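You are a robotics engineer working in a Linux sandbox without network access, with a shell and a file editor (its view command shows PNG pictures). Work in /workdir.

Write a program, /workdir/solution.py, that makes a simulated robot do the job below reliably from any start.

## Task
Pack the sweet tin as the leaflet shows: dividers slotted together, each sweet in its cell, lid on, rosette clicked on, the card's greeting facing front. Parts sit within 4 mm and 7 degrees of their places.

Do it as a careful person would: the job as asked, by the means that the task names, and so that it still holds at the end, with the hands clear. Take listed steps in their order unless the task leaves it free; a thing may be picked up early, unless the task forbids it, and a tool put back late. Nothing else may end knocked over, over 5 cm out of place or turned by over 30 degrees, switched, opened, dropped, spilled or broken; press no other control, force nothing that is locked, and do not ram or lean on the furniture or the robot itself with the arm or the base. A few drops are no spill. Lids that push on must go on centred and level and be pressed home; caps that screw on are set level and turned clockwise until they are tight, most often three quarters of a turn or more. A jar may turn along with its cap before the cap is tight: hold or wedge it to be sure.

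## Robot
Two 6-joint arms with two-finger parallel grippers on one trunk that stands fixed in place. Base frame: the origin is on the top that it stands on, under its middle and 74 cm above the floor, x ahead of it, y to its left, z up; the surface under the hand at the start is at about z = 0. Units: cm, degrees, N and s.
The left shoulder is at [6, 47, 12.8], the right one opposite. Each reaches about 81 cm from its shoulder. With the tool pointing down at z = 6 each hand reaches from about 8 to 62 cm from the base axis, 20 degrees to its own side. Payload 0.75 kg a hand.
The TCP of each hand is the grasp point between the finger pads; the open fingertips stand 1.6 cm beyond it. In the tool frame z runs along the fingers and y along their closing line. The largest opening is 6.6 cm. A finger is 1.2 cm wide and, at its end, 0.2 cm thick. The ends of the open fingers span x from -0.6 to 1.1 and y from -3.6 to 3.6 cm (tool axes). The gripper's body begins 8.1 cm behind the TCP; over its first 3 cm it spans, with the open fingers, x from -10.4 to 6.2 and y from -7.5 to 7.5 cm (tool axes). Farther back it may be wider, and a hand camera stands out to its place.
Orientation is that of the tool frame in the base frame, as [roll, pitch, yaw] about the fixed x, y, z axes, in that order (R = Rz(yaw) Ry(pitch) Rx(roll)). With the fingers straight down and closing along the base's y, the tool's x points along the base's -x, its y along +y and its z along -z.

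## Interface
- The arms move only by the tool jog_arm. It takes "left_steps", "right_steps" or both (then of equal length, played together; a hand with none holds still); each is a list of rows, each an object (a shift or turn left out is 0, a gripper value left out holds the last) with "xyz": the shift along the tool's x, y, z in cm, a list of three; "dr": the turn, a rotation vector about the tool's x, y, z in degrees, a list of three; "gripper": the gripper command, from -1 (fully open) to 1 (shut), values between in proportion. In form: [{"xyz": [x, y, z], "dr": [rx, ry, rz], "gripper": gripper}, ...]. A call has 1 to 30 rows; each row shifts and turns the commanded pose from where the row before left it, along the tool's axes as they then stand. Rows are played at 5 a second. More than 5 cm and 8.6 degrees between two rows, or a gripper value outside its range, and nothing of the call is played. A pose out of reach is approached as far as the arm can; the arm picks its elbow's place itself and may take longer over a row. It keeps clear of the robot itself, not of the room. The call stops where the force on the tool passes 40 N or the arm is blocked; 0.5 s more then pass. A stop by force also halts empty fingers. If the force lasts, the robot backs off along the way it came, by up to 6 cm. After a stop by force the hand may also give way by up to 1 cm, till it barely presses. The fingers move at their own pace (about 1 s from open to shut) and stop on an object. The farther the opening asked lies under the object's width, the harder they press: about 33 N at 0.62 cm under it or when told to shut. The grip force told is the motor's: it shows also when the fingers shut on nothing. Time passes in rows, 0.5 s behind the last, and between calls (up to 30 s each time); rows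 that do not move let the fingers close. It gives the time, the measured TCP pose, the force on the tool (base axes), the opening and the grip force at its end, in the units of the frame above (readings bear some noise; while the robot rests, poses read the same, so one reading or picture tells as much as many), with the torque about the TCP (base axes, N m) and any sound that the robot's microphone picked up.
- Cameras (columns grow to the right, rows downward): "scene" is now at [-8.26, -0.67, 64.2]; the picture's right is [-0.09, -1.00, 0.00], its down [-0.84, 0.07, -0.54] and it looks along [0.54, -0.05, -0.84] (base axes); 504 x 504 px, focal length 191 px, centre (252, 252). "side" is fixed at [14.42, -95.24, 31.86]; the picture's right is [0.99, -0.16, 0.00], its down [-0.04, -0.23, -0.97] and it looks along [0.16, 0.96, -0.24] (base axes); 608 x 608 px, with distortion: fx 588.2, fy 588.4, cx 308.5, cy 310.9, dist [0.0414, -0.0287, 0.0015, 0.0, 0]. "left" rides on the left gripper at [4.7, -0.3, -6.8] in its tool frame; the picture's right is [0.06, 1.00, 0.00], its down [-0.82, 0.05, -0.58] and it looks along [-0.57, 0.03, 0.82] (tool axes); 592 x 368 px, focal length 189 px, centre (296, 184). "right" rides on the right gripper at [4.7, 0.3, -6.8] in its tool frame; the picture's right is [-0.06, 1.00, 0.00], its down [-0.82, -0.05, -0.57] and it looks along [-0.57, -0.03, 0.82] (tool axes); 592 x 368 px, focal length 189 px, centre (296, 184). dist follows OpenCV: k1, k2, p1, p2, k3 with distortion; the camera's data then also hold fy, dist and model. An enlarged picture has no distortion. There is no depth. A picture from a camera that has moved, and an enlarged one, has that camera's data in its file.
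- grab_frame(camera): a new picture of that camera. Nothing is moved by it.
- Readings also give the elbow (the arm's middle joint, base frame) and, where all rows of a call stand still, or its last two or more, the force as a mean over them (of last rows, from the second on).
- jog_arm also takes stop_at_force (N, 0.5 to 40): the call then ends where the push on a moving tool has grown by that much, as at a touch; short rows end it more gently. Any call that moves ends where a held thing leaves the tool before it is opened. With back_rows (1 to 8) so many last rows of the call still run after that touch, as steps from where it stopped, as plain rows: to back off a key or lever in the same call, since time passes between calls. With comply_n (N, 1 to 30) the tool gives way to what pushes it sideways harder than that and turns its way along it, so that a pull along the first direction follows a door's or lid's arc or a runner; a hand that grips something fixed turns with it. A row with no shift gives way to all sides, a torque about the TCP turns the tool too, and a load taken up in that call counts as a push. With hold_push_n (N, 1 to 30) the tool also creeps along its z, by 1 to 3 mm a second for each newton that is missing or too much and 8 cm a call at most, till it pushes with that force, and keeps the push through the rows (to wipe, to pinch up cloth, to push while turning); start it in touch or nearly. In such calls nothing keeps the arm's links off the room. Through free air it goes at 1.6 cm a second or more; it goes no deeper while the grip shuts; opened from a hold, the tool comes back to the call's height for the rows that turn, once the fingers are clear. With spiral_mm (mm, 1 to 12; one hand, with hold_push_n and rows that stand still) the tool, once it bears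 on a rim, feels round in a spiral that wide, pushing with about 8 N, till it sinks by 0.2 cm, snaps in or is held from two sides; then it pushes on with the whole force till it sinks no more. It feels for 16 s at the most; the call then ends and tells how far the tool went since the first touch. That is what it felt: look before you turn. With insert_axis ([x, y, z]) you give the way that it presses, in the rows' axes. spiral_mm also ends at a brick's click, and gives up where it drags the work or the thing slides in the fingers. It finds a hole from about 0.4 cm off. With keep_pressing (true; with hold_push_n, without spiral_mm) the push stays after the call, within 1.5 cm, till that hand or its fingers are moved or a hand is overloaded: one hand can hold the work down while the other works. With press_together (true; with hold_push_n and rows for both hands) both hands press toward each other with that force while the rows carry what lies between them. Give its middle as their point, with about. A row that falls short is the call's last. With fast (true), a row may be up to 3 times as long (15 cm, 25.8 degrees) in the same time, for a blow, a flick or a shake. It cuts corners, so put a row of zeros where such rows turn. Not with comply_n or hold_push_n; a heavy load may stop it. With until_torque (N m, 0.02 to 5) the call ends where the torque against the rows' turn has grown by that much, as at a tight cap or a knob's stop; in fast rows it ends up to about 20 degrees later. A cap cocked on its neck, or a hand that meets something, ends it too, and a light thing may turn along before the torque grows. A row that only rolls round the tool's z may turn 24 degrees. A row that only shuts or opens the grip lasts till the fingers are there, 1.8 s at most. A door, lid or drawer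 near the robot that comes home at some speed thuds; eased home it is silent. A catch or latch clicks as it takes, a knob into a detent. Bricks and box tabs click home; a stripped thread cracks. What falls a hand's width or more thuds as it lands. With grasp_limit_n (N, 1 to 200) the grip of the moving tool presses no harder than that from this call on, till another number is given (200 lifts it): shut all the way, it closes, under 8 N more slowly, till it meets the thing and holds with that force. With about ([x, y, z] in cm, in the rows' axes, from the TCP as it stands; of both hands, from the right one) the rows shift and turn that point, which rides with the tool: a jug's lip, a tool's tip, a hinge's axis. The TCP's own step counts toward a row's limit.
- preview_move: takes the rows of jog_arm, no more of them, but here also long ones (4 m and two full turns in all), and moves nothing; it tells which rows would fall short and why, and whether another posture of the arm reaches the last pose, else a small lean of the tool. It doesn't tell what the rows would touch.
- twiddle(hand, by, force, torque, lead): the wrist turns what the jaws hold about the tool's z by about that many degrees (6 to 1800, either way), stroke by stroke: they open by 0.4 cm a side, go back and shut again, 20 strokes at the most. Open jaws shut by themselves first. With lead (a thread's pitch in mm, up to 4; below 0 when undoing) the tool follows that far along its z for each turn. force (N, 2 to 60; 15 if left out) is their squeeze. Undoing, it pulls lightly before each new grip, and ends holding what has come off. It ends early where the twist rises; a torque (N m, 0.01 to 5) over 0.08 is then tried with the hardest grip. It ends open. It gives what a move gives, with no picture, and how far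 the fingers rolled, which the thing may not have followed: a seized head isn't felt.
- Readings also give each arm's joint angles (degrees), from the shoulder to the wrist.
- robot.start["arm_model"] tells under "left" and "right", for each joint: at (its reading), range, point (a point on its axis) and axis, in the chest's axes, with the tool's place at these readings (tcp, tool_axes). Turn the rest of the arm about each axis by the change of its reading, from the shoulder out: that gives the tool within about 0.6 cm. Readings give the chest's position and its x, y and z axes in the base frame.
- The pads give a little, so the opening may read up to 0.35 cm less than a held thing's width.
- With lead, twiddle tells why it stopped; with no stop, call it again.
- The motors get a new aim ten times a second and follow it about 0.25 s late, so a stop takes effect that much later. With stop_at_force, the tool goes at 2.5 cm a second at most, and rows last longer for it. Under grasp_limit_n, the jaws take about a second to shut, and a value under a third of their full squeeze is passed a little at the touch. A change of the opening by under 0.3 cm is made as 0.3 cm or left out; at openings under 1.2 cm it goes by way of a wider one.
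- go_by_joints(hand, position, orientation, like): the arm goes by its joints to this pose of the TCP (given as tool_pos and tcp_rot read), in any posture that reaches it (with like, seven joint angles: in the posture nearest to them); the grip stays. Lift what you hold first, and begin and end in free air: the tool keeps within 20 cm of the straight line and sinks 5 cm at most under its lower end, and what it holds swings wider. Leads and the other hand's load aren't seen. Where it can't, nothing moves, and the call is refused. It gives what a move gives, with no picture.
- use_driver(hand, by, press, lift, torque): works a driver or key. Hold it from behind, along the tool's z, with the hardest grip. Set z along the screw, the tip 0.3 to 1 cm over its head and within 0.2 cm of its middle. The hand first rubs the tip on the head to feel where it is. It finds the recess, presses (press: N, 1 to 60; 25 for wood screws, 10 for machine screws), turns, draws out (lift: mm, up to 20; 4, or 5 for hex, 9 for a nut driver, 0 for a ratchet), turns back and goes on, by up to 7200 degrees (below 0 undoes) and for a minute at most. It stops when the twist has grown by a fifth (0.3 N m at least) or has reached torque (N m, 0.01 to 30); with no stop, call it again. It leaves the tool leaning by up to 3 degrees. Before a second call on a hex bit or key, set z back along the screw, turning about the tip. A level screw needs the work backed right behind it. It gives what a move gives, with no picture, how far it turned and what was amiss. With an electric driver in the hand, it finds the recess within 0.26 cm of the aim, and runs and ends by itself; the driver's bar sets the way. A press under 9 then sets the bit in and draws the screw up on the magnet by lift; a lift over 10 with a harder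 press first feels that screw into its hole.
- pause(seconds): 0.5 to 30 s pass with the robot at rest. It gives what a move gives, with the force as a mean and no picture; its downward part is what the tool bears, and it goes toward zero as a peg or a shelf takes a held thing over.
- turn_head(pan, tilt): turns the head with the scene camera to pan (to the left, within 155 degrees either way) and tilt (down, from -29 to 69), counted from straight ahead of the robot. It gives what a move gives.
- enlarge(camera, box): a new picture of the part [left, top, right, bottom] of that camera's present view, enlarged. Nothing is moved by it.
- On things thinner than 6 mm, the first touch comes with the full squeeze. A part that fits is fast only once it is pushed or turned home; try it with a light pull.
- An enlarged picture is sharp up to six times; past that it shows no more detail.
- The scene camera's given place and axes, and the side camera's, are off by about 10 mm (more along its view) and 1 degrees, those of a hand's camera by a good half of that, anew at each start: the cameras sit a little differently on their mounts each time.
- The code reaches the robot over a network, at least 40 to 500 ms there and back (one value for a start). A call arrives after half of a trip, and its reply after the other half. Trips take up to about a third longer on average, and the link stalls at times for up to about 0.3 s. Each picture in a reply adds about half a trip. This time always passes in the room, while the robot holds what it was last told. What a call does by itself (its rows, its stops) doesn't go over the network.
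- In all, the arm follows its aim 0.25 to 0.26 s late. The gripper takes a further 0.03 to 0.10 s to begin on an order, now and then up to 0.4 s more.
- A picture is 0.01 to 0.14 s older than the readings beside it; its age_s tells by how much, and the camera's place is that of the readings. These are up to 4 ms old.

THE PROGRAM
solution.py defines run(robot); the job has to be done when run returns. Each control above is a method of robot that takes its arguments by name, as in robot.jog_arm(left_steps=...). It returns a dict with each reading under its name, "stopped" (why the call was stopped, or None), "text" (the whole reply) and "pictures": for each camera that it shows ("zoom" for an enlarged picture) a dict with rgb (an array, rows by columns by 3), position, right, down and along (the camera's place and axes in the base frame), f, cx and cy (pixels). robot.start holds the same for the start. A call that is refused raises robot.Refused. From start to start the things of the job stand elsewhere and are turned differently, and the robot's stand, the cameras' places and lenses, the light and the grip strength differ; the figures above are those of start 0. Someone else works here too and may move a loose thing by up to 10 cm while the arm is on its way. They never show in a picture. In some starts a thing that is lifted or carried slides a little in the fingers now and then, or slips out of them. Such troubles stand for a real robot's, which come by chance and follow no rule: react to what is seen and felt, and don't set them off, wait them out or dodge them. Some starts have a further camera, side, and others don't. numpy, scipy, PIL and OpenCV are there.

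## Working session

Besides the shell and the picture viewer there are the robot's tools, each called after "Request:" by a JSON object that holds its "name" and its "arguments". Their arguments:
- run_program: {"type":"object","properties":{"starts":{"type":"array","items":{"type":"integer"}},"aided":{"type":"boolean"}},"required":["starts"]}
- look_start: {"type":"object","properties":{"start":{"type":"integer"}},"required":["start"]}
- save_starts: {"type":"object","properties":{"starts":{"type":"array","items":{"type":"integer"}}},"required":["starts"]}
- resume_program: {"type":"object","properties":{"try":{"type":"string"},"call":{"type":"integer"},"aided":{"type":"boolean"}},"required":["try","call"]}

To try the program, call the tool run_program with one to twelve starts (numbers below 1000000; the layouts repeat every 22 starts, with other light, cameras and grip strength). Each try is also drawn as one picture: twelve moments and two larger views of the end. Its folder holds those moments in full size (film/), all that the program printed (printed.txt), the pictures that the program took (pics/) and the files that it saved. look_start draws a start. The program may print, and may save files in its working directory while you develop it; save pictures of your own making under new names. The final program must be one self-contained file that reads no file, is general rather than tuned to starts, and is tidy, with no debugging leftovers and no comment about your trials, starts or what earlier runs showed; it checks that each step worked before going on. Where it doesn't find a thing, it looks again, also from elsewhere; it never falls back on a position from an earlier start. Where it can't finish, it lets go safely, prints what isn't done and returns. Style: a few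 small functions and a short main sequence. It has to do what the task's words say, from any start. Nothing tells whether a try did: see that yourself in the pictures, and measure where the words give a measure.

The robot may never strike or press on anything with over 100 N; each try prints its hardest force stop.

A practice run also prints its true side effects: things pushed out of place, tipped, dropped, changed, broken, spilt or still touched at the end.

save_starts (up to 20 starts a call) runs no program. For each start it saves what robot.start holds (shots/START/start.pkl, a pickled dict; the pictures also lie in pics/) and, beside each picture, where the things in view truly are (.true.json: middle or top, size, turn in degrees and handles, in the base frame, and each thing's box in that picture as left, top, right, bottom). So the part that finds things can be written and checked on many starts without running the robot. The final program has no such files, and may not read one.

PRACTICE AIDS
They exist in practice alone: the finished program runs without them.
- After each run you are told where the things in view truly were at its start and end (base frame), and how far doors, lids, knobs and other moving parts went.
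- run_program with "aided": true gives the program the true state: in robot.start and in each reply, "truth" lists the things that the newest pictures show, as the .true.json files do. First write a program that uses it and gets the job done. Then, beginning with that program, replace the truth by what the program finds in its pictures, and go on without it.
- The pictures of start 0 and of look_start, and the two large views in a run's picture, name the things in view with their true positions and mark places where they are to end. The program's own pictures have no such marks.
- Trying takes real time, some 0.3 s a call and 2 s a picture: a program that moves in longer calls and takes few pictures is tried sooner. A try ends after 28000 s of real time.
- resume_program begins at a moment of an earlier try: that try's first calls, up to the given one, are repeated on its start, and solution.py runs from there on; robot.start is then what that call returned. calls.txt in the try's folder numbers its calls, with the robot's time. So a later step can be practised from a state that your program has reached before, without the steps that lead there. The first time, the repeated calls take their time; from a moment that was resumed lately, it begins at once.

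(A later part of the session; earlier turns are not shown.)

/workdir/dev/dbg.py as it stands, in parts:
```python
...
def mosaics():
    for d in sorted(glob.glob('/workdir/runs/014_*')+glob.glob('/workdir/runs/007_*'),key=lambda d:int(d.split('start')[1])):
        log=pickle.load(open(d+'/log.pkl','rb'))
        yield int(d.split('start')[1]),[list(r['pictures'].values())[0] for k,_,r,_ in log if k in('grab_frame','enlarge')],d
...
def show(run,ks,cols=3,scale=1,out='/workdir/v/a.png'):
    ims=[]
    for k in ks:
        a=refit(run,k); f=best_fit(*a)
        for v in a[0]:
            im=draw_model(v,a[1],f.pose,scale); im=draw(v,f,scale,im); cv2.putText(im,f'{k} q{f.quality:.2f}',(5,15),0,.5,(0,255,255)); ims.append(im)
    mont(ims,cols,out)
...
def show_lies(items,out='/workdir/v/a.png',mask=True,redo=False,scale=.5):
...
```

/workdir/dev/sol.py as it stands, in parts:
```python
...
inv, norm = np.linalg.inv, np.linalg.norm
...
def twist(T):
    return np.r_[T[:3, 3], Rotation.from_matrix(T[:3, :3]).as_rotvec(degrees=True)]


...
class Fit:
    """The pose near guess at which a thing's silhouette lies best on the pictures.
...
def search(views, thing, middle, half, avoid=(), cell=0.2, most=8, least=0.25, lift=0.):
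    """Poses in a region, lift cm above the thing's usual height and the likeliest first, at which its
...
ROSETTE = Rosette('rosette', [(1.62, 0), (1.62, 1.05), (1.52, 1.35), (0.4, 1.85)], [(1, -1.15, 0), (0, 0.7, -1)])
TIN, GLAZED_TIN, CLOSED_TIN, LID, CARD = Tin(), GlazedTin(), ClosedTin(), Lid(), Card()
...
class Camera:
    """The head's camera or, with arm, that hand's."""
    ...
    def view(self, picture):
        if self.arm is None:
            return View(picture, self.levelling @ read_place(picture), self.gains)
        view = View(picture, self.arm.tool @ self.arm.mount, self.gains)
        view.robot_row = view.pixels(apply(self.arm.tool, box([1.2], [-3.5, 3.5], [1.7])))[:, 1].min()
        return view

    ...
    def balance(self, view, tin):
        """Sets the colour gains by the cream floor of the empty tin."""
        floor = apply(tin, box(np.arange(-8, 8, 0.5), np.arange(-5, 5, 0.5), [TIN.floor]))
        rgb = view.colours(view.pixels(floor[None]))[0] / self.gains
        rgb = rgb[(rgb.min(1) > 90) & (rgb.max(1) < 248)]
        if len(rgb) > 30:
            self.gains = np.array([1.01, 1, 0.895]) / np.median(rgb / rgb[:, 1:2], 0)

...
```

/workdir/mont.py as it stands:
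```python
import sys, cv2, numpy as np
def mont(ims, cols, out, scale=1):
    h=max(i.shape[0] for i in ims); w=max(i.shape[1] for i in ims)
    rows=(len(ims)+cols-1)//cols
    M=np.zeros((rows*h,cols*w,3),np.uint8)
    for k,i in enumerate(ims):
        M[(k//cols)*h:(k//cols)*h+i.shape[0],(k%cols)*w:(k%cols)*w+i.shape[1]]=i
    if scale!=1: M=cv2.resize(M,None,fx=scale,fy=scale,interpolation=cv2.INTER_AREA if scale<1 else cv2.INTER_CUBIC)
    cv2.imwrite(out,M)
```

View /workdir/v/a.png

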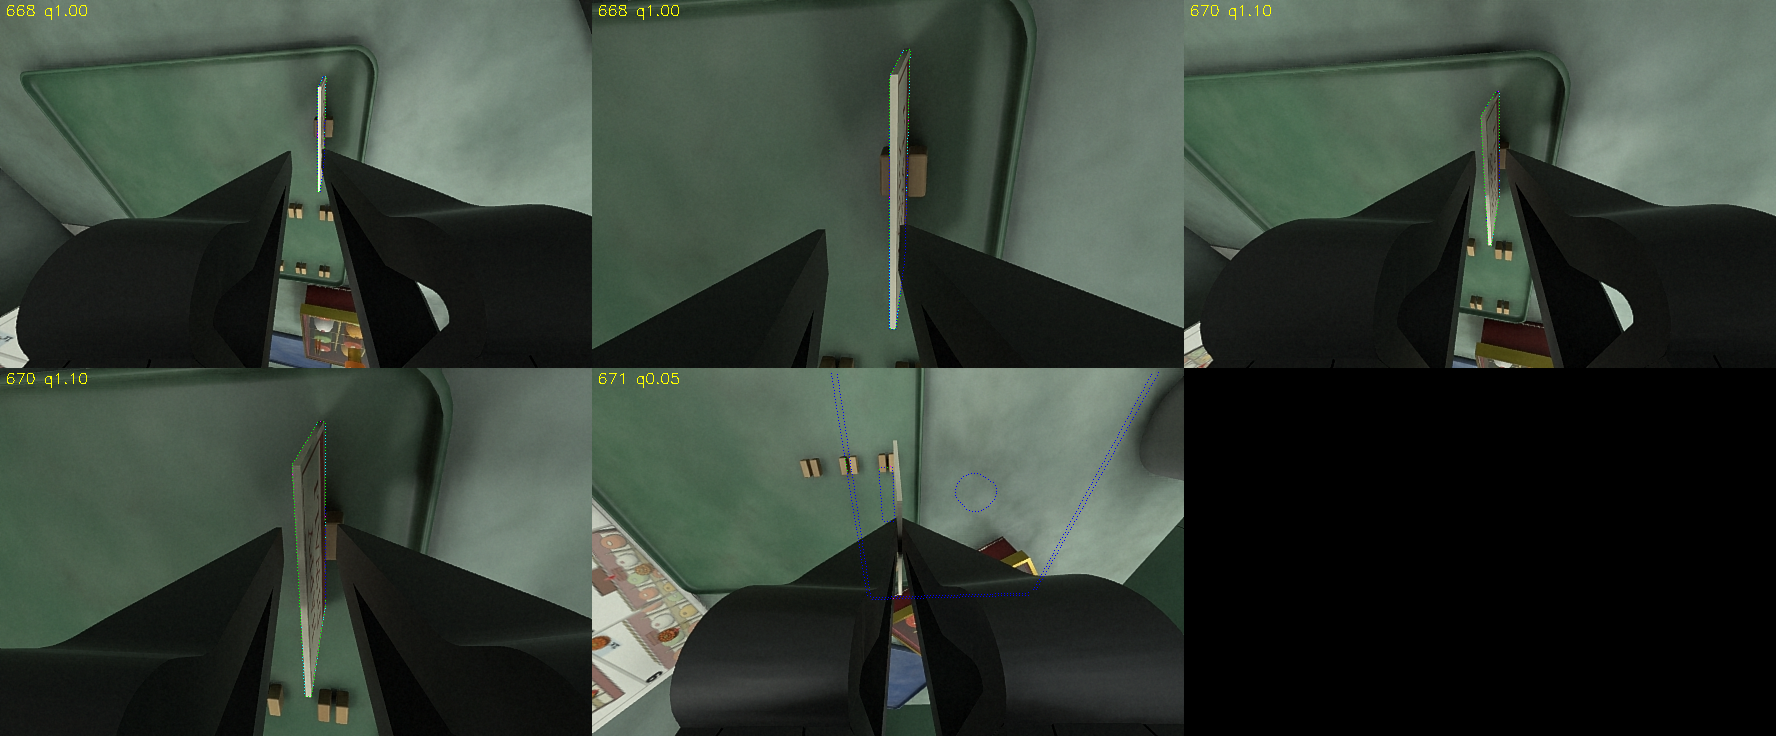

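```bash
cd /workdir && grep -H 'plan card' runs/0[34]*/printed.txt | sed 's/runs.//; s/.printed.txt:plan card//; s/  */ /g' | cut -c1-170
```

```text
033_start1 right 2.88 [ 21.03 -43.1 -0.12 0. -0. -89.85] [ 28.54 -4.25 4.8 -0. -0. -91.41] [ -0. -0. -180.]
033_start1 right 0.15 [ 28.58 -4.44 4.84 0.23 -0.33 -91.63] [ 28.52 -5.12 4.8 -0. -0. -91.78] [ -0. -0. -180.]
036_start25 right 3.19 [ 25.22 -37.47 0.28 0. -0. -90.49] [22.21 8.72 4.8 0. 0. 0.38] [ 38.69 -7.62 -174.52]
039_start70 right 7.46 [ 25.06 -40. 0.5 -0. 0. -89.79] [ 25.85 -0.25 4.8 -0. -0. -90.29] [ -0. -0. -180.]
039_start74 right 7.45 [ 25.67 -37.92 0.45 -0. 0. -90.59] [ 26.56 -0.19 4.8 0. 0. -89.19] [ -0. -0. -180.]
039_start75 right 10.13 [ 22.28 -43.43 0.3 -0. -0. -90.4 ] [ 26.13 -2.29 4.8 0. 0. -89.62] [ -0. -0. -180.]
040_start71 right 7.48 [ 27.57 -42.79 0.63 -0. -0. -89.18] [ 24.59 -2.45 4.8 -0. -0. -92.07] [ -0. -0. -180.]
040_start79 right 7.9 [ 26.42 -33.98 0.41 -0. 0. -89.87] [ 26.18 3.49 4.8 0. 0. -89.73] [ 0. -15.69 -179.32]
040_start84 right 7.45 [ 25.42 -38.6 0.48 -0. -0. -90.9 ] [ 26.23 0.62 4.8 0. 0. -89.34] [ -0. -0. -180.]
040_start91 right 8.58 [ 25.48 -38.18 0.44 0. -0. -89.86] [21.72 8.78 4.8 0. 0. 1.34] [ 38.69 -7.62 -174.52]
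```

```bash
cd /workdir/dev && cat > /tmp/cards.py <<'E'
import sys; sys.path.insert(0,'/workdir/dev')
from dbg import *
for n,P,d in mosaics():
    S=Camera(None); V=[S.view(p) for p in P]
    c=search(V[:1],TIN,(30,0),(22,25),cell=.3); S.balance(V[0],c[0]); V=[S.view(p) for p in P]
    out=[]
    for th in (CARD,ROSETTE,LID):
        r=[]
        for g in search(V[1:],th,(29,-25),(20,27),most=3):
            f=Fit(V[1:],th,g,(1,1,.3,0,0,8*th.oblong),1.2); r.append((f.quality,twist(f.pose)[[0,1,5]]))
        out.append(max(r,key=lambda e:e[0]) if r else (0,0))
    print(n,len(V),*['%.1f %s'%(q,np.round(t,1)) for q,t in out], 'r=%.1f'%norm(out[0][1][:2]-[6,-47]))
E
python /tmp/cards.py
```

```text
1 7 1.1 [ 21.  -43.   90.3] 1.0 [ 26.5 -43.2  -0. ] 0.7 [ 39.  -32.7  90.7] r=15.5
2 7 1.0 [ 27.  -44.2  90.8] 1.0 [ 32.6 -44.5  -0. ] 0.7 [ 44.9 -33.8  90.5] r=21.2
3 7 1.0 [ 25.6 -37.7  89.7] 0.9 [ 31.2 -38.   -0. ] 0.8 [ 44.5 -28.5  89.2] r=21.7
4 7 1.1 [ 25.8 -36.9  91.2] 0.9 [ 31.6 -37.4   0. ] 0.8 [ 44.6 -27.4  91. ] r=22.2
5 7 1.1 [ 26.2 -43.6  90.2] 1.0 [ 31.6 -43.7  -0. ] 0.7 [ 44.1 -33.2  90.3] r=20.5
8 7 1.1 [ 25.6 -39.9  89.4] 1.0 [ 31.1 -40.1  -0. ] 0.6 [ 44.3 -30.1  90.8] r=20.8
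9 7 1.0 [ 22.5 -44.9  89.9] 1.0 [ 27.8 -44.8  -0. ] 0.7 [ 40.1 -34.1  89.8] r=16.6
11 7 1.1 [ 25.4 -43.8  89.5] 0.9 [ 31.1 -44.2  -0. ] 0.7 [ 43.4 -33.5  90.3] r=19.7
12 7 1.1 [ 25.1 -39.7  89.8] 1.0 [ 30.9 -40.3   0. ] 0.7 [ 43.8 -30.4  89.9] r=20.4
13 7 1.1 [ 24.  -32.9  89.5] 0.9 [ 29.5 -33.1   0. ] 0.7 [ 42.8 -23.5  89.3] r=22.9
13 7 1.1 [ 24.  -32.8  89.6] 0.9 [ 29.2 -32.8   0. ] 0.7 [ 42.8 -23.5  89.3] r=22.9
15 7 1.1 [ 27.3 -43.5  90.5] 1.0 [ 33.3 -44.   -0. ] 0.6 [ 45.3 -33.1  90.6] r=21.6
16 7 1.1 [ 27.5 -38.6  89.6] 1.0 [ 33.2 -39.    0. ] 0.7 [ 45.8 -28.8  89.4] r=23.1
17 7 1.0 [ 20.2 -44.8  88.7] 0.9 [ 25.7 -45.1   0. ] 0.7 [ 38.5 -35.1  89.3] r=14.4
18 7 0.9 [ 25.7 -40.3  89.1] 1.0 [ 31.5 -40.7  -0. ] 0.8 [ 43.9 -30.4  89.5] r=20.9
19 7 1.1 [ 25.  -44.2  88.6] 1.0 [ 30.4 -44.2  -0. ] 0.7 [ 42.9 -33.8  89.6] r=19.2
20 7 1.1 [ 22.5 -43.   89.9] 1.0 [ 28.1 -43.4  -0. ] 0.7 [ 41.2 -33.6  90. ] r=17.0
21 7 1.0 [ 25.9 -40.   88.8] 0.9 [ 31.5 -40.2   0. ] 0.7 [ 43.6 -29.5  90.1] r=21.1
```

```bash
cd /workdir && grep -n '^tin\|^ready\|^plan lid\|^plan card\|^plan ros' runs/040_start71/printed.txt | cut -c1-200; echo; sed -n '/STATE s17/,/STATE s19/p' runs/040_start91/printed.txt | cut -c1-200; echo; sed -n '/STATE s19/,/STATE s20/p' runs/040_start84/printed.txt | cut -c1-200
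```

```text
2:tin [41.09 -2.74  0.    0.    0.   88.74] berth [20.  -1.4  0.   0.   0.  90. ]
27:ready [ 19.91  -1.91   0.    -0.    -0.   -90.43]
395:tin [ 18.32  -2.34   0.    -0.    -0.   -92.16] berth [ 20.   -1.2   0.    0.    0.  -90. ]
480:plan lid right 4.16 [ 45.88 -32.86   0.28  -0.     0.   -89.11] [ 18.32  -2.34   3.6   -0.    -0.   -92.14] [  -0.   -0. -135.]
500:plan rosette right 1.82 [ 33.28 -43.15  -0.01   0.     0.    15.  ] [18.32 -2.36  6.6   0.    0.   72.89] [ 0. -0.  0.]
530:plan card right 7.48 [ 27.57 -42.79   0.63  -0.    -0.   -89.18] [ 24.59  -2.45   4.8   -0.    -0.   -92.07] [  -0.   -0. -180.]

STATE s17 call 763 time 992.2
  #292 tin q0.94 w0.88 n683 d [ 0.65 -0.16  0.    0.17  0.   -1.89]
  #293 carrot barfi q1.00 w0.89 n34 d [-0.07 -0.11 -0.   -0.   -0.   -0.  ]
recheck carrot barfi True [-0.07 -0.11 -0.  ]
  #294 carrot barfi q0.97 w0.84 n31 d [ 0.04 -0.02 -0.   -0.    0.    0.  ]
recheck carrot barfi True [ 0.04 -0.02 -0.  ]
  #295 carrot barfi q0.97 w0.86 n35 d [-0.03  0.03 -0.   -0.   -0.    0.  ]
recheck carrot barfi True [-0.03  0.03 -0.  ]
  #296 besan laddoo q0.89 w0.77 n47 d [-0.06  0.03  0.01 -0.    0.    0.  ]
recheck besan laddoo True [-0.06  0.03  0.01]
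  #297 besan laddoo q0.84 w0.75 n38 d [-0.06  0.06  0.   -0.   -0.    0.  ]
recheck besan laddoo True [-0.06  0.06  0.  ]
  #298 besan laddoo q0.93 w0.83 n40 d [-0.02 -0.02  0.01 -0.   -0.    0.  ]
recheck besan laddoo True [-0.02 -0.02  0.01]
  #299 pista peda q0.94 w0.83 n35 d [ 0.01 -0.08 -0.01  0.   -0.   -0.  ]
recheck pista peda True [ 0.01 -0.08 -0.01]
  #300 pista peda q0.97 w0.84 n28 d [-0.12  0.11 -0.   -0.   -0.    0.  ]
recheck pista peda True [-0.12  0.11 -0.  ]
  #301 pista peda q0.91 w0.77 n32 d [ 0.15 -0.09 -0.01  0.    0.   -0.  ]
recheck pista peda True [ 0.15 -0.09 -0.01]
  #302 coconut laddoo q0.89 w0.78 n37 d [-0.1  -0.01  0.   -0.    0.    0.  ]
recheck coconut laddoo True [-0.1  -0.01  0.  ]
  #303 coconut laddoo q0.89 w0.74 n38 d [-0.06 -0.01  0.    0.   -0.   -0.  ]
recheck coconut laddoo True [-0.06 -0.01  0.  ]
  #304 coconut laddoo q0.97 w0.85 n35 d [ 0.01  0.   -0.01  0.   -0.    0.  ]
recheck coconut laddoo True [ 0.01  0.   -0.01]
STATE s17 call 768 time 1002.7
  #305 scene lid q0.75 n583 [ 43.89 -28.34   0.1   90.3 ]
  #306 scene lid q0.98 n552 [ 43.9  -28.34   0.09 -89.68]
plan lid right 4.12 [ 43.9  -28.34   0.09  -0.     0.   -89.68] [21.76  2.58  3.6   0.    0.    1.11] [  0.  -0. -90.]
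  #313 lid q1.00 w0.95 n225 d [-0.39 -0.13  0.69 -0.    0.   -0.18]
  #314 lid q1.00 w0.94 n245 d [ 0.03  0.01  0.   -0.    0.    0.07]
  #315 lid q0.87 w0.65 n273 d [ 0.01  0.06  0.02 -0.   -0.   -0.01]
took lid 2.12 [ 0.04 -0.02  0.02  0.2   0.06  0.15]
  #316 tin under the lid q0.92 w0.20 n142 d [ 0.02  0.55  0.08 -0.55 -0.04  0.1 ]
TROUBLE the tin is not where it was
  #317 tin q0.94 w0.88 n680 d [ 0.65 -0.15 -0.   -0.01 -0.   -1.89]
tin [21.76  2.58  0.    0.    0.    1.11] berth [22.   1.6  0.   0.   0.   0. ]
  #318 tin under the lid q0.86 w0.45 n163 d [ 0.03  0.05  0.1  -0.59 -0.02  0.07]
  #319 lid q0.84 w0.74 n230 d [-0.03 -0.01 -0.03 -0.19  0.05 -0.07]
stage 0 miss [-0.1  -0.23 -0.04 -0.21  0.23 -0.08] held [ -0.38   0.03  -3.11   0.1    0.3  -89.93]
  #320 tin under the lid q0.99 w0.82 n162 d [-0.04 -0.11  0.11 -0.49 -0.26  0.15]
  #321 lid q0.84 w0.73 n231 d [ 0.   -0.   -0.   -0.01  0.01  0.02]
stage 0 miss [ 0.12  0.13 -0.04 -0.12  0.09 -0.39] held [ -0.38   0.03  -3.11   0.1    0.31 -89.91]
  #322 tin under the lid q0.99 w0.82 n162 d [-0.   -0.02  0.09 -0.51 -0.37  0.02]
  #323 lid q0.85 w0.74 n232 d [ 0.    0.   -0.   -0.01  0.01  0.01]
stage 0 miss [-0.04  0.04  0.04 -0.09  0.2   0.18] held [ -0.38   0.02  -3.11   0.1    0.33 -89.9 ]
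  #324 tin under the lid q1.00 w0.59 n149 d [ 0.01  0.34  0.08 -0.58 -0.18 -0.19]
  #325 lid q0.84 w0.74 n229 d [ 0.   -0.    0.   -0.    0.01 -0.01]
stage 1 miss [-0.03 -0.41  0.04  0.08 -0.1   0.31] held [ -0.39   0.02  -3.11   0.1    0.34 -89.91]
  #326 tin under the lid q0.96 w0.39 n150 d [ 0.03  0.15  0.08 -0.59 -0.03  0.09]
  #327 lid q0.85 w0.74 n230 d [ 0.   -0.   -0.   -0.01 -0.01 -0.02]
stage 1 miss [-0.04 -0.09 -0.02  0.06 -0.15 -0.06] held [ -0.39   0.02  -3.11   0.09   0.33 -89.93]
down [ 0.04  0.16  0.51  0.37 -0.16 -0.04] [1.1, 5.1, 3.2]
pressed (array([ 0.18,  1.18,  0.42,  3.6 , -1.11, -0.02]), 'None')
  #328 lid q1.00 w0.94 n222 d [ 0.1   0.81  0.55 -4.05  0.26  0.07]
inspect lid 1.0 [0.95 0.94] [ 0.1   0.81  0.55 -4.05  0.26  0.07]
plan lid left 4.1 [21.86  3.81  4.15 -4.05  0.21  1.31] [21.78  2.99  3.6   0.    0.    1.24] [ 0. -0. 90.]
  #333 lid q0.75 w0.67 n254 d [ 0.11  0.    0.07  0.   -0.   -0.23]
  #334 lid q0.69 w0.62 n286 d [-0.04 -0.03 -0.07  0.   -0.    0.2 ]
  #335 lid q0.67 w0.52 n300 d [-0.   -0.02  0.04  0.   -0.   -0.27]
took lid 2.12 [ 0.12 -0.   -0.01 -0.    0.07 -0.31]
  #336 tin under the lid q1.00 w0.87 n168 d [ 0.12 -0.35  0.04  0.59  0.18 -0.22]
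  #337 lid q0.90 w0.79 n222 d [ 0.03  0.02 -0.03  1.29 -0.13  0.32]
stage 0 miss [0.03 0.53 0.07 0.93 0.03 0.75] held [-0.31  0.03 -3.15  1.07  0.86 90.01]
  #338 tin under the lid q1.00 w0.82 n168 d [-0.01  0.06  0.04  0.48  0.08  0.1 ]
  #339 lid q0.94 w0.88 n214 d [ 0.02 -0.    0.    0.03  0.1  -0.06]
stage 0 miss [ 0.04 -0.04 -0.08  0.31  0.32 -0.26] held [-0.31  0.05 -3.15  1.01  0.96 89.95]
  #340 tin under the lid q1.00 w0.82 n168 d [-0.01 -0.02  0.05  0.49  0.05 -0.01]
  #341 lid q0.94 w0.88 n210 d [-0.01  0.   -0.    0.   -0.02 -0.06]
stage 0 miss [-0.04  0.01 -0.02  0.01  0.13 -0.18] held [-0.31  0.04 -3.15  1.03  0.95 89.89]
  #342 tin under the lid q1.00 w0.82 n172 d [-0.02 -0.06  0.05  0.45  0.04 -0.02]
  #343 lid q0.98 w0.88 n209 d [-0.1  -0.    0.    0.01 -0.44  0.06]
stage 1 miss [-0.12  0.11  0.01  0.08 -0.25 -0.03] held [-0.31 -0.05 -3.15  1.38  0.6  89.94]
down [-0.06 -0.04  0.33 -0.3  -0.18  0.13] [0.0, -1.6, -1.8]
pressed (array([ 0.04, -0.4 , -0.1 , -1.55, -0.53,  0.25]), 'None')
  #344 lid q0.99 w0.92 n211 d [ 0.1  -0.14  0.13  0.8   0.1  -0.07]
inspect lid 0.99 [0.92 0.94] [ 0.1  -0.14  0.13  0.8   0.1  -0.07]
STATE s18 call 860 time 1138.5
  #345 scene rosette q0.99 n77 [ 31.03 -38.39   0.01  -0.  ]
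plan rosette right 1.82 [ 31.03 -38.39   0.01   0.     0.    15.  ] [21.87  2.63  6.6   0.    0.   76.09] [ 0. -0.  0.]
  #349 rosette q0.96 w0.93 n284 d [ 0.03  0.6   0.68  0.   -0.    0.  ]
  #350 rosette q0.98 w0.96 n282 d [ 0.   -0.02  0.01  0.   -0.   -0.  ]
  #351 rosette q0.95 w0.90 n252 d [ 0.05 -0.09 -0.    0.   -0.   -0.  ]
took rosette 3.08 [-0.02  0.04 -0.03 -0.09 -0.13 -0.01]
  #352 closed tin q0.90 w0.81 n220 d [-0.03 -0.22  0.19 -0.52  0.19  0.16]
  #353 rosette q0.62 w0.43 n284 d [-0.1  -0.02  0.02 -0.    0.   -0.  ]
stage 0 miss [-0.02 -0.07  0.19  0.19 -0.24 -0.1 ] held [-0.53 -0.02 -2.   -0.09  0.13 -0.01]
  #354 closed tin q0.88 w0.78 n230 d [-0.    0.01  0.19 -0.47  0.12 -0.01]
  #355 rosette q0.67 w0.56 n285 d [ 0.02  0.    0.   -0.   -0.   -0.  ]
stage 0 miss [ 0.03  0.04 -0.03  0.14  0.23  0.02] held [-0.51 -0.02 -2.   -0.09  0.13 -0.01]
  #356 closed tin q0.94 w0.83 n227 d [ 0.03 -0.    0.18 -0.44  0.02 -0.05]
  #357 rosette q0.68 w0.55 n287 d [ 0.03  0.    0.   -0.    0.   -0.  ]
stage 1 miss [ 0.09 -0.01  0.04 -0.08 -0.13  0.12] held [-0.48 -0.02 -2.   -0.09  0.13 -0.01]
down [-0.06 -0.02  0.57  0.    0.08 -0.03] [-0.3, 0.8, -0.8]
pressed (array([ 0.4 ,  0.  ,  0.09,  0.95, -1.59, -0.  ]), 'snap')
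  #358 closed tin q0.98 w0.91 n211 d [-0.    0.17  0.18 -0.41  0.14  0.15]
  #359 rosette q0.81 w0.69 n273 d [ 0.03 -0.01  0.09 -0.   -0.   -0.  ]
inspect rosette 0.81 [0.97 0.69] [ 0.03 -0.01  0.09 -0.   -0.   -0.  ]
STATE s19 call 910 time 1199.2

STATE s19 call 932 time 1212.7
  #341 scene card q1.11 n124 [ 25.44 -38.62   0.45  89.1 ]
  #342 scene card q1.11 n124 [ 25.42 -38.6    0.48 -90.9 ]
  #343 scene card q0.62 n76 [56.11  8.7   0.35 89.19]
  #344 scene card q0.66 n75 [56.06  8.65  0.41 89.31]
  #351 scene card q0.56 n99 [56.27 17.05  0.3  89.38]
  #352 scene card q0.59 n98 [56.25 17.04  0.31 89.32]
plan card right 7.45 [ 25.42 -38.6    0.48  -0.    -0.   -90.9 ] [ 26.23   0.62   4.8    0.     0.   -89.34] [  -0.   -0. -180.]
  #361 card q1.12 w0.50 n240 d [-0.06 -0.18 -0.12  0.    0.    0.03]
  #362 card q1.10 w0.62 n263 d [ 0.07  0.04  0.09  0.   -0.    0.04]
  #363 card q1.01 w0.62 n256 d [ 0.02 -0.    0.02  0.    0.   -0.11]
took card 0.04 [-0.04 -0.06 -0.04 -0.21 -0.06  0.06]
  #364 closed tin q0.85 w0.75 n152 d [-0.03 -0.03  0.07 -0.32 -0.27 -0.07]
  #365 card q1.12 w0.40 n81 d [ 0.    0.03  0.04  0.46  0.14 -0.19]
stage 0 miss [ 0.12  0.04  0.71  0.65  0.47 -0.24] held [  0.54  -0.03  -4.7   -0.13   0.72 179.81]
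  #366 closed tin q0.89 w0.78 n170 d [ 0.03  0.    0.08 -0.01 -0.4   0.18]
  #367 card q1.08 w0.60 n43 d [-0.    0.   -0.    0.19  0.03 -0.2 ]
stage 0 miss [ 0.07 -0.03 -0.25 -0.26  0.07 -0.38] held [  0.55  -0.04  -4.7   -0.17   1.02 179.61]
  #368 closed tin q0.70 w0.61 n172 d [-0.02  0.01  0.08 -0.13 -0.42 -0.14]
  #369 card q1.06 w0.40 n47 d [0.02 0.02 0.02 0.26 0.07 0.12]
stage 0 miss [ 0.01 -0.    0.02  0.34  0.09  0.35] held [  0.53  -0.06  -4.68  -0.28   1.42 179.73]
  #370 closed tin q0.88 w0.81 n176 d [-0.01  0.03  0.1  -0.06 -0.32 -0.06]
  #371 card q1.19 w0.40 n25 d [-0.04  0.02 -0.03  0.1  -0.09  0.07]
stage 1 miss [-0.01 -0.04 -0.08 -0.23 -0.23 -0.  ] held [  0.53  -0.06  -4.68  -0.28   1.42 179.73]
down [-0.1   0.05  0.04  0.1   0.16 -0.1 ] [0.2, 1.0, -1.2]
pressed 0
  #372 closed tin q1.00 w0.90 n174 d [ 0.03 -0.06  0.1  -0.13 -0.37 -0.17]
  #373 card q0.81 w0.52 n321 d [ 0.21  0.1   0.3  -0.88  1.67  1.49]
inspect card 0.81 [0.7  0.52] [ 0.21  0.1   0.3  -0.88  1.67  1.49]
STATE s20 call 988 time 1285.5
```

```bash
cd /workdir/dev && python - <<'E'
from dbg import *
show('040_start91',[316,322,324,326,336,342],cols=2,scale=1.5)
E
cd ..; sed -n '/STATE s16/,/STATE s17/p' runs/040_start71/printed.txt | grep -v 'scene' | cut -c1-200 | head -50
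```

```text
STATE s16 call 780 time 1040.8
plan coconut laddoo left 5.97 [ 41.8   15.69   0.21   0.     0.   -15.  ] [ 12.59 -10.39   0.6    0.     0.    42.99] [ 0. 20.  0.]
  #262 coconut laddoo q0.89 w0.85 n235 d [-0.04 -0.18  0.47 -0.    0.    0.  ]
  #263 coconut laddoo q0.89 w0.81 n274 d [ 0.1  -0.02 -0.02  0.    0.    0.  ]
  #264 coconut laddoo q0.92 w0.86 n282 d [-0.01  0.02  0.05 -0.   -0.    0.  ]
took coconut laddoo 3.51 [ 0.02 -0.11  0.17 -0.18  0.14  0.05]
TROUBLE the left arm fell short: stopped in row 7 (left hand): the held thing left the tool; the commanded pose is now the measured one
  #265 tin q0.92 w0.81 n704 d [-0.09  0.52  0.09 -0.02 -0.04  0.84]
tin [ 18.32  -2.34   0.    -0.    -0.   -92.16] berth [ 20.   -1.2   0.    0.    0.  -90. ]
  #316 lie 6 9.3
  #317 lie 6 11.3
  #318 lie 6 3.6
  #319 lie 6 3.7
  #320 lie 6 3.6
  #321 lie 6 3.4
  #322 lie 6 11.4
patches [39.7 15.6  4.4] 108 9.3; [10.9 -9.4  5.8] 84 11.3; [ 28.2 -44.5   1.7] 79 3.6; [17.   2.5  5. ] 99 3.7; [11.5 -1.2  5.1] 107 3.6; [21.8  3.5  5.7] 91 3.4; [ 11.  -10.    5.8] 84 11.4;
  #323 lie 3 7.9
stray coconut laddoo 3 [41.77 15.81  2.88] 41.0 [-0.08 -0.65  0.76] 7.9
stand up 0.41 [-11.77  11.77  89.44] [0.03 0.   0.  ] 4.7 7.0 [12.   18.    1.75]
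took stray 3.65 [-0.04 -0.05  0.03  0.12 -0.13  0.1 ]
  #354 lie 6 9.7
  #355 lie 6 11.5
  #356 lie 6 3.3
  #357 lie 6 3.9
  #358 lie 6 3.5
  #359 lie 6 3.3
  #360 lie 6 11.4
patches [11.7 18.5  3. ] 55 9.7; [11.  -9.6  5.8] 88 11.5; [ 28.1 -43.7   1.9] 87 3.3; [16.5  2.4  5.7] 101 3.9; [11.4 -1.3  5.5] 104 3.5; [21.8  3.4  5.8] 93 3.3; [11.  -9.6  5.8] 88 11.4;
  #361 lie 3 7.6
stray coconut laddoo 3 [11.82 18.37  2.31] 62.0 [-0.73 -0.5   0.47] 7.6
stand up 0.58 [-36.43   9.76 146.12] [-0.01  0.03  0.  ] 4.7 4.0 [18.   15.    1.75]
took stray 3.65 [-0.04  0.02 -0.02 -0.   -0.25  0.05]
  #391 lie 6 8.9
  #392 lie 6 11.5
  #393 lie 6 3.6
  #394 lie 6 3.8
  #395 lie 6 3.8
  #396 lie 6 11.4
  #397 lie 6 3.3
patches [17.2 15.   4. ] 84 8.9; [11.  -9.5  5.8] 85 11.5; [ 28.1 -43.7   2. ] 84 3.6; [17.1  2.4  4.8] 94 3.8; [11.4 -1.7  5.7] 125 3.8; [11.  -9.8  5.8] 87 11.4; [22.4  3.6  4.6] 98 3.3;
  #398 lie 3 8.0
stray coconut laddoo 3 [18.18 15.46  1.96] 89.0 [-0.84 -0.54  0.02] 8.0
stand up 1.13 [-36.43   9.76 146.12] [-0.01  0.02  0.  ] 4.7 26.0 [12.   18.    1.75]
took stray 3.61 [-0.11 -0.01  0.01 -0.06  0.02  0.15]
plan coconut laddoo left 5.9 [ 13.22  19.13  -0.34  -0.    -0.   -75.  ] [ 12.51 -10.38   0.6    0.     0.    42.84] [ 0. 20.  0.]
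  #428 coconut laddoo q0.80 w0.75 n304 d [ 0.07 -0.07  0.29 -0.    0.   -0.  ]
  #429 coconut laddoo q0.76 w0.69 n262 d [ 0.01  0.04  0.01 -0.    0.   -0.  ]
  #430 coconut laddoo q0.84 w0.82 n275 d [ 0.02 -0.    0.01 -0.   -0.   -0.  ]
took coconut laddoo 3.49 [ 0.    0.06  0.01 -0.12 -0.16  0.09]
```

View /workdir/v/a.png

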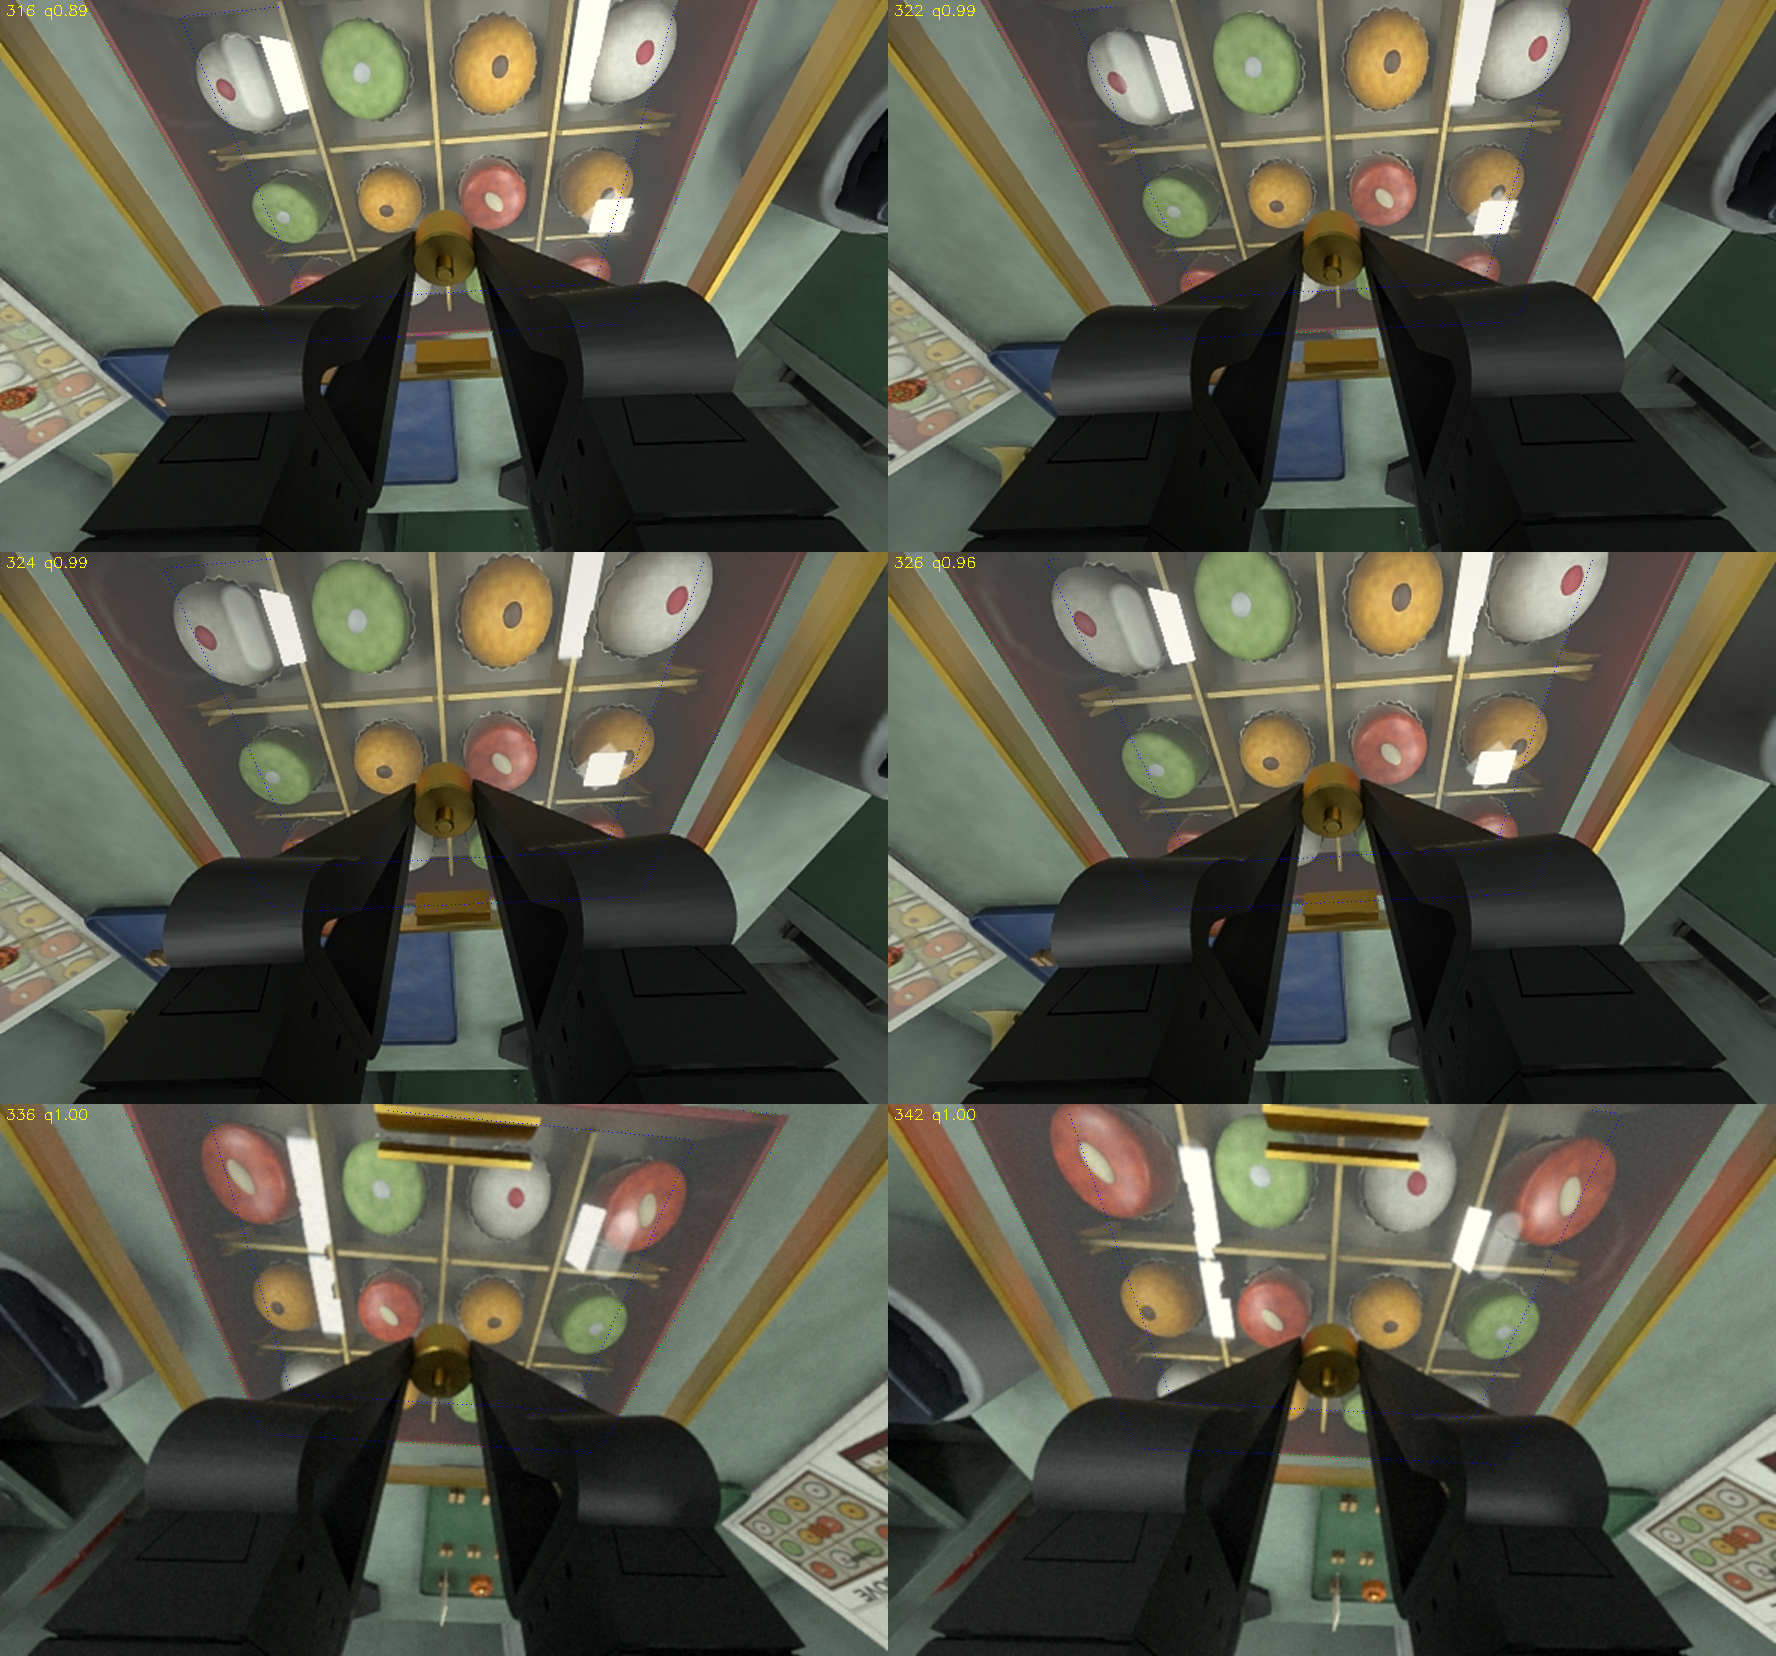

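```bash
cd /workdir/dev && python - <<'E'
from dbg import *
show_lies([('040_start71',323),('040_start71',361),('040_start71',398),('040_start79',385),('040_start79',422),('040_start79',480),('040_start79',538)],mask=False)
E
cd ..; sed -n '/STATE s14/,/STATE s15/p' runs/040_start79/printed.txt | grep -v 'scene\|lie 6' | cut -c1-200 | head -30
```

```text
STATE s14 call 822 time 1221.6
plan coconut laddoo left 5.51 [ 26.94  24.48   0.12  -0.     0.   -45.  ] [25.32  0.71  0.6   0.    0.    0.05] [ 0. -0.  0.]
  #325 coconut laddoo q0.83 w0.65 n274 d [ 0.08 -0.16  0.32 -0.   -0.    0.  ]
  #326 coconut laddoo q0.89 w0.79 n258 d [-0.07 -0.03 -0.01 -0.   -0.    0.  ]
  #327 coconut laddoo q0.88 w0.82 n224 d [-0.04  0.02  0.05  0.   -0.   -0.  ]
took coconut laddoo 3.48 [-0.04 -0.05  0.09  0.17  0.11 -0.42]
TROUBLE the left arm fell short: stopped in row 7 (left hand): the held thing left the tool; the commanded pose is now the measured one
  #328 tin q0.94 w0.89 n719 d [-0.41  0.5   0.07 -0.05 -0.31  0.16]
tin [ 19.8    3.41   0.     0.     0.   -89.84] berth [ 20.    2.8   0.    0.    0.  -90. ]
patches [12.7 10.8  5.8] 87 11.5; [27.7 24.1  4.7] 72 10.3; [12.8 -4.3  5.8] 86 11.3; [23.5  1.   5.8] 39 10.5; [ 26.9 -34.9   1.6] 90 3.5; [13.   4.   5.1] 95 3.7; [12.7 -4.5  5.8] 84 11.4;
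  #385 lie 3 7.7
stray coconut laddoo 3 [28.96 24.88  2.64] 58.0 [-0.8   0.27  0.54] 7.7
stand up 0.5 [  4.58 -34.8   14.53] [-0.01 -0.02  0.  ] 4.7 6.0 [36.    9.    1.75]
took stray 3.94 [ 0.   -0.03 -0.06  0.17  0.19  0.01]
patches [35.3  9.3  2.3] 97 9.4; [12.7 10.8  5.8] 85 11.5; [12.7 -4.2  5.8] 84 10.6; [23.5  0.7  5.8] 39 11.1; [ 26.9 -34.5   1.5] 124 3.6; [23.5  0.4  5.8] 39 11.1; [13.3  4.   5.1] 89 3.2;
  #422 lie 3 5.4
stray coconut laddoo 3 [25.59  0.99  2.05] 93.0 [ 1.   -0.06 -0.05] 5.4
stand up 3.0 [-12.  -0.   0.] [0.   0.03 1.21] 4.1 57.0 [33.    3.    1.75]
TROUBLE the fingers did not close on the tumbled coconut laddoo
  #423 tin q0.92 w0.85 n694 d [-0.4   0.81  0.   -0.01 -0.03  0.16]
tin [ 19.81   3.4    0.     0.     0.   -89.84] berth [ 20.    2.8   0.    0.    0.  -90. ]
patches [34.  9.  4.] 97 9.5; [12.7 11.   5.8] 88 11.5; [12.7 -4.4  5.8] 83 10.9; [23.5  0.7  5.8] 38 11.1; [ 26.5 -34.    1.8] 116 3.6; [ 26.6 -34.1   1.6] 115 3.6; [12.7 -4.4  5.8] 85 11.2;
  #480 lie 3 5.5
stray coconut laddoo 3 [25.61  1.14  2.05] 101.0 [ 0.96  0.2  -0.2 ] 5.5
stand up 3.58 [-12.  -0.   0.] [ 0.   -0.06  1.19] 4.1 69.0 [33.    3.    1.75]
TROUBLE the fingers did not close on the tumbled coconut laddoo
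  #481 tin q0.92 w0.85 n693 d [-0.4   0.81  0.   -0.01 -0.    0.16]
tin [ 19.81   3.4    0.     0.     0.   -89.84] berth [ 20.    2.8   0.    0.    0.  -90. ]
patches [35.3  9.3  2.3] 97 9.4; [12.7 10.8  5.8] 84 11.5; [12.7 -4.5  5.8] 83 11.5; [23.5  1.1  5.8] 38 10.4; [ 26.7 -34.2   1.5] 118 3.7; [ 26.7 -34.2   1.7] 119 3.6; [12.7 -4.7  5.8] 85 11.4;
  #538 lie 3 9.2
```

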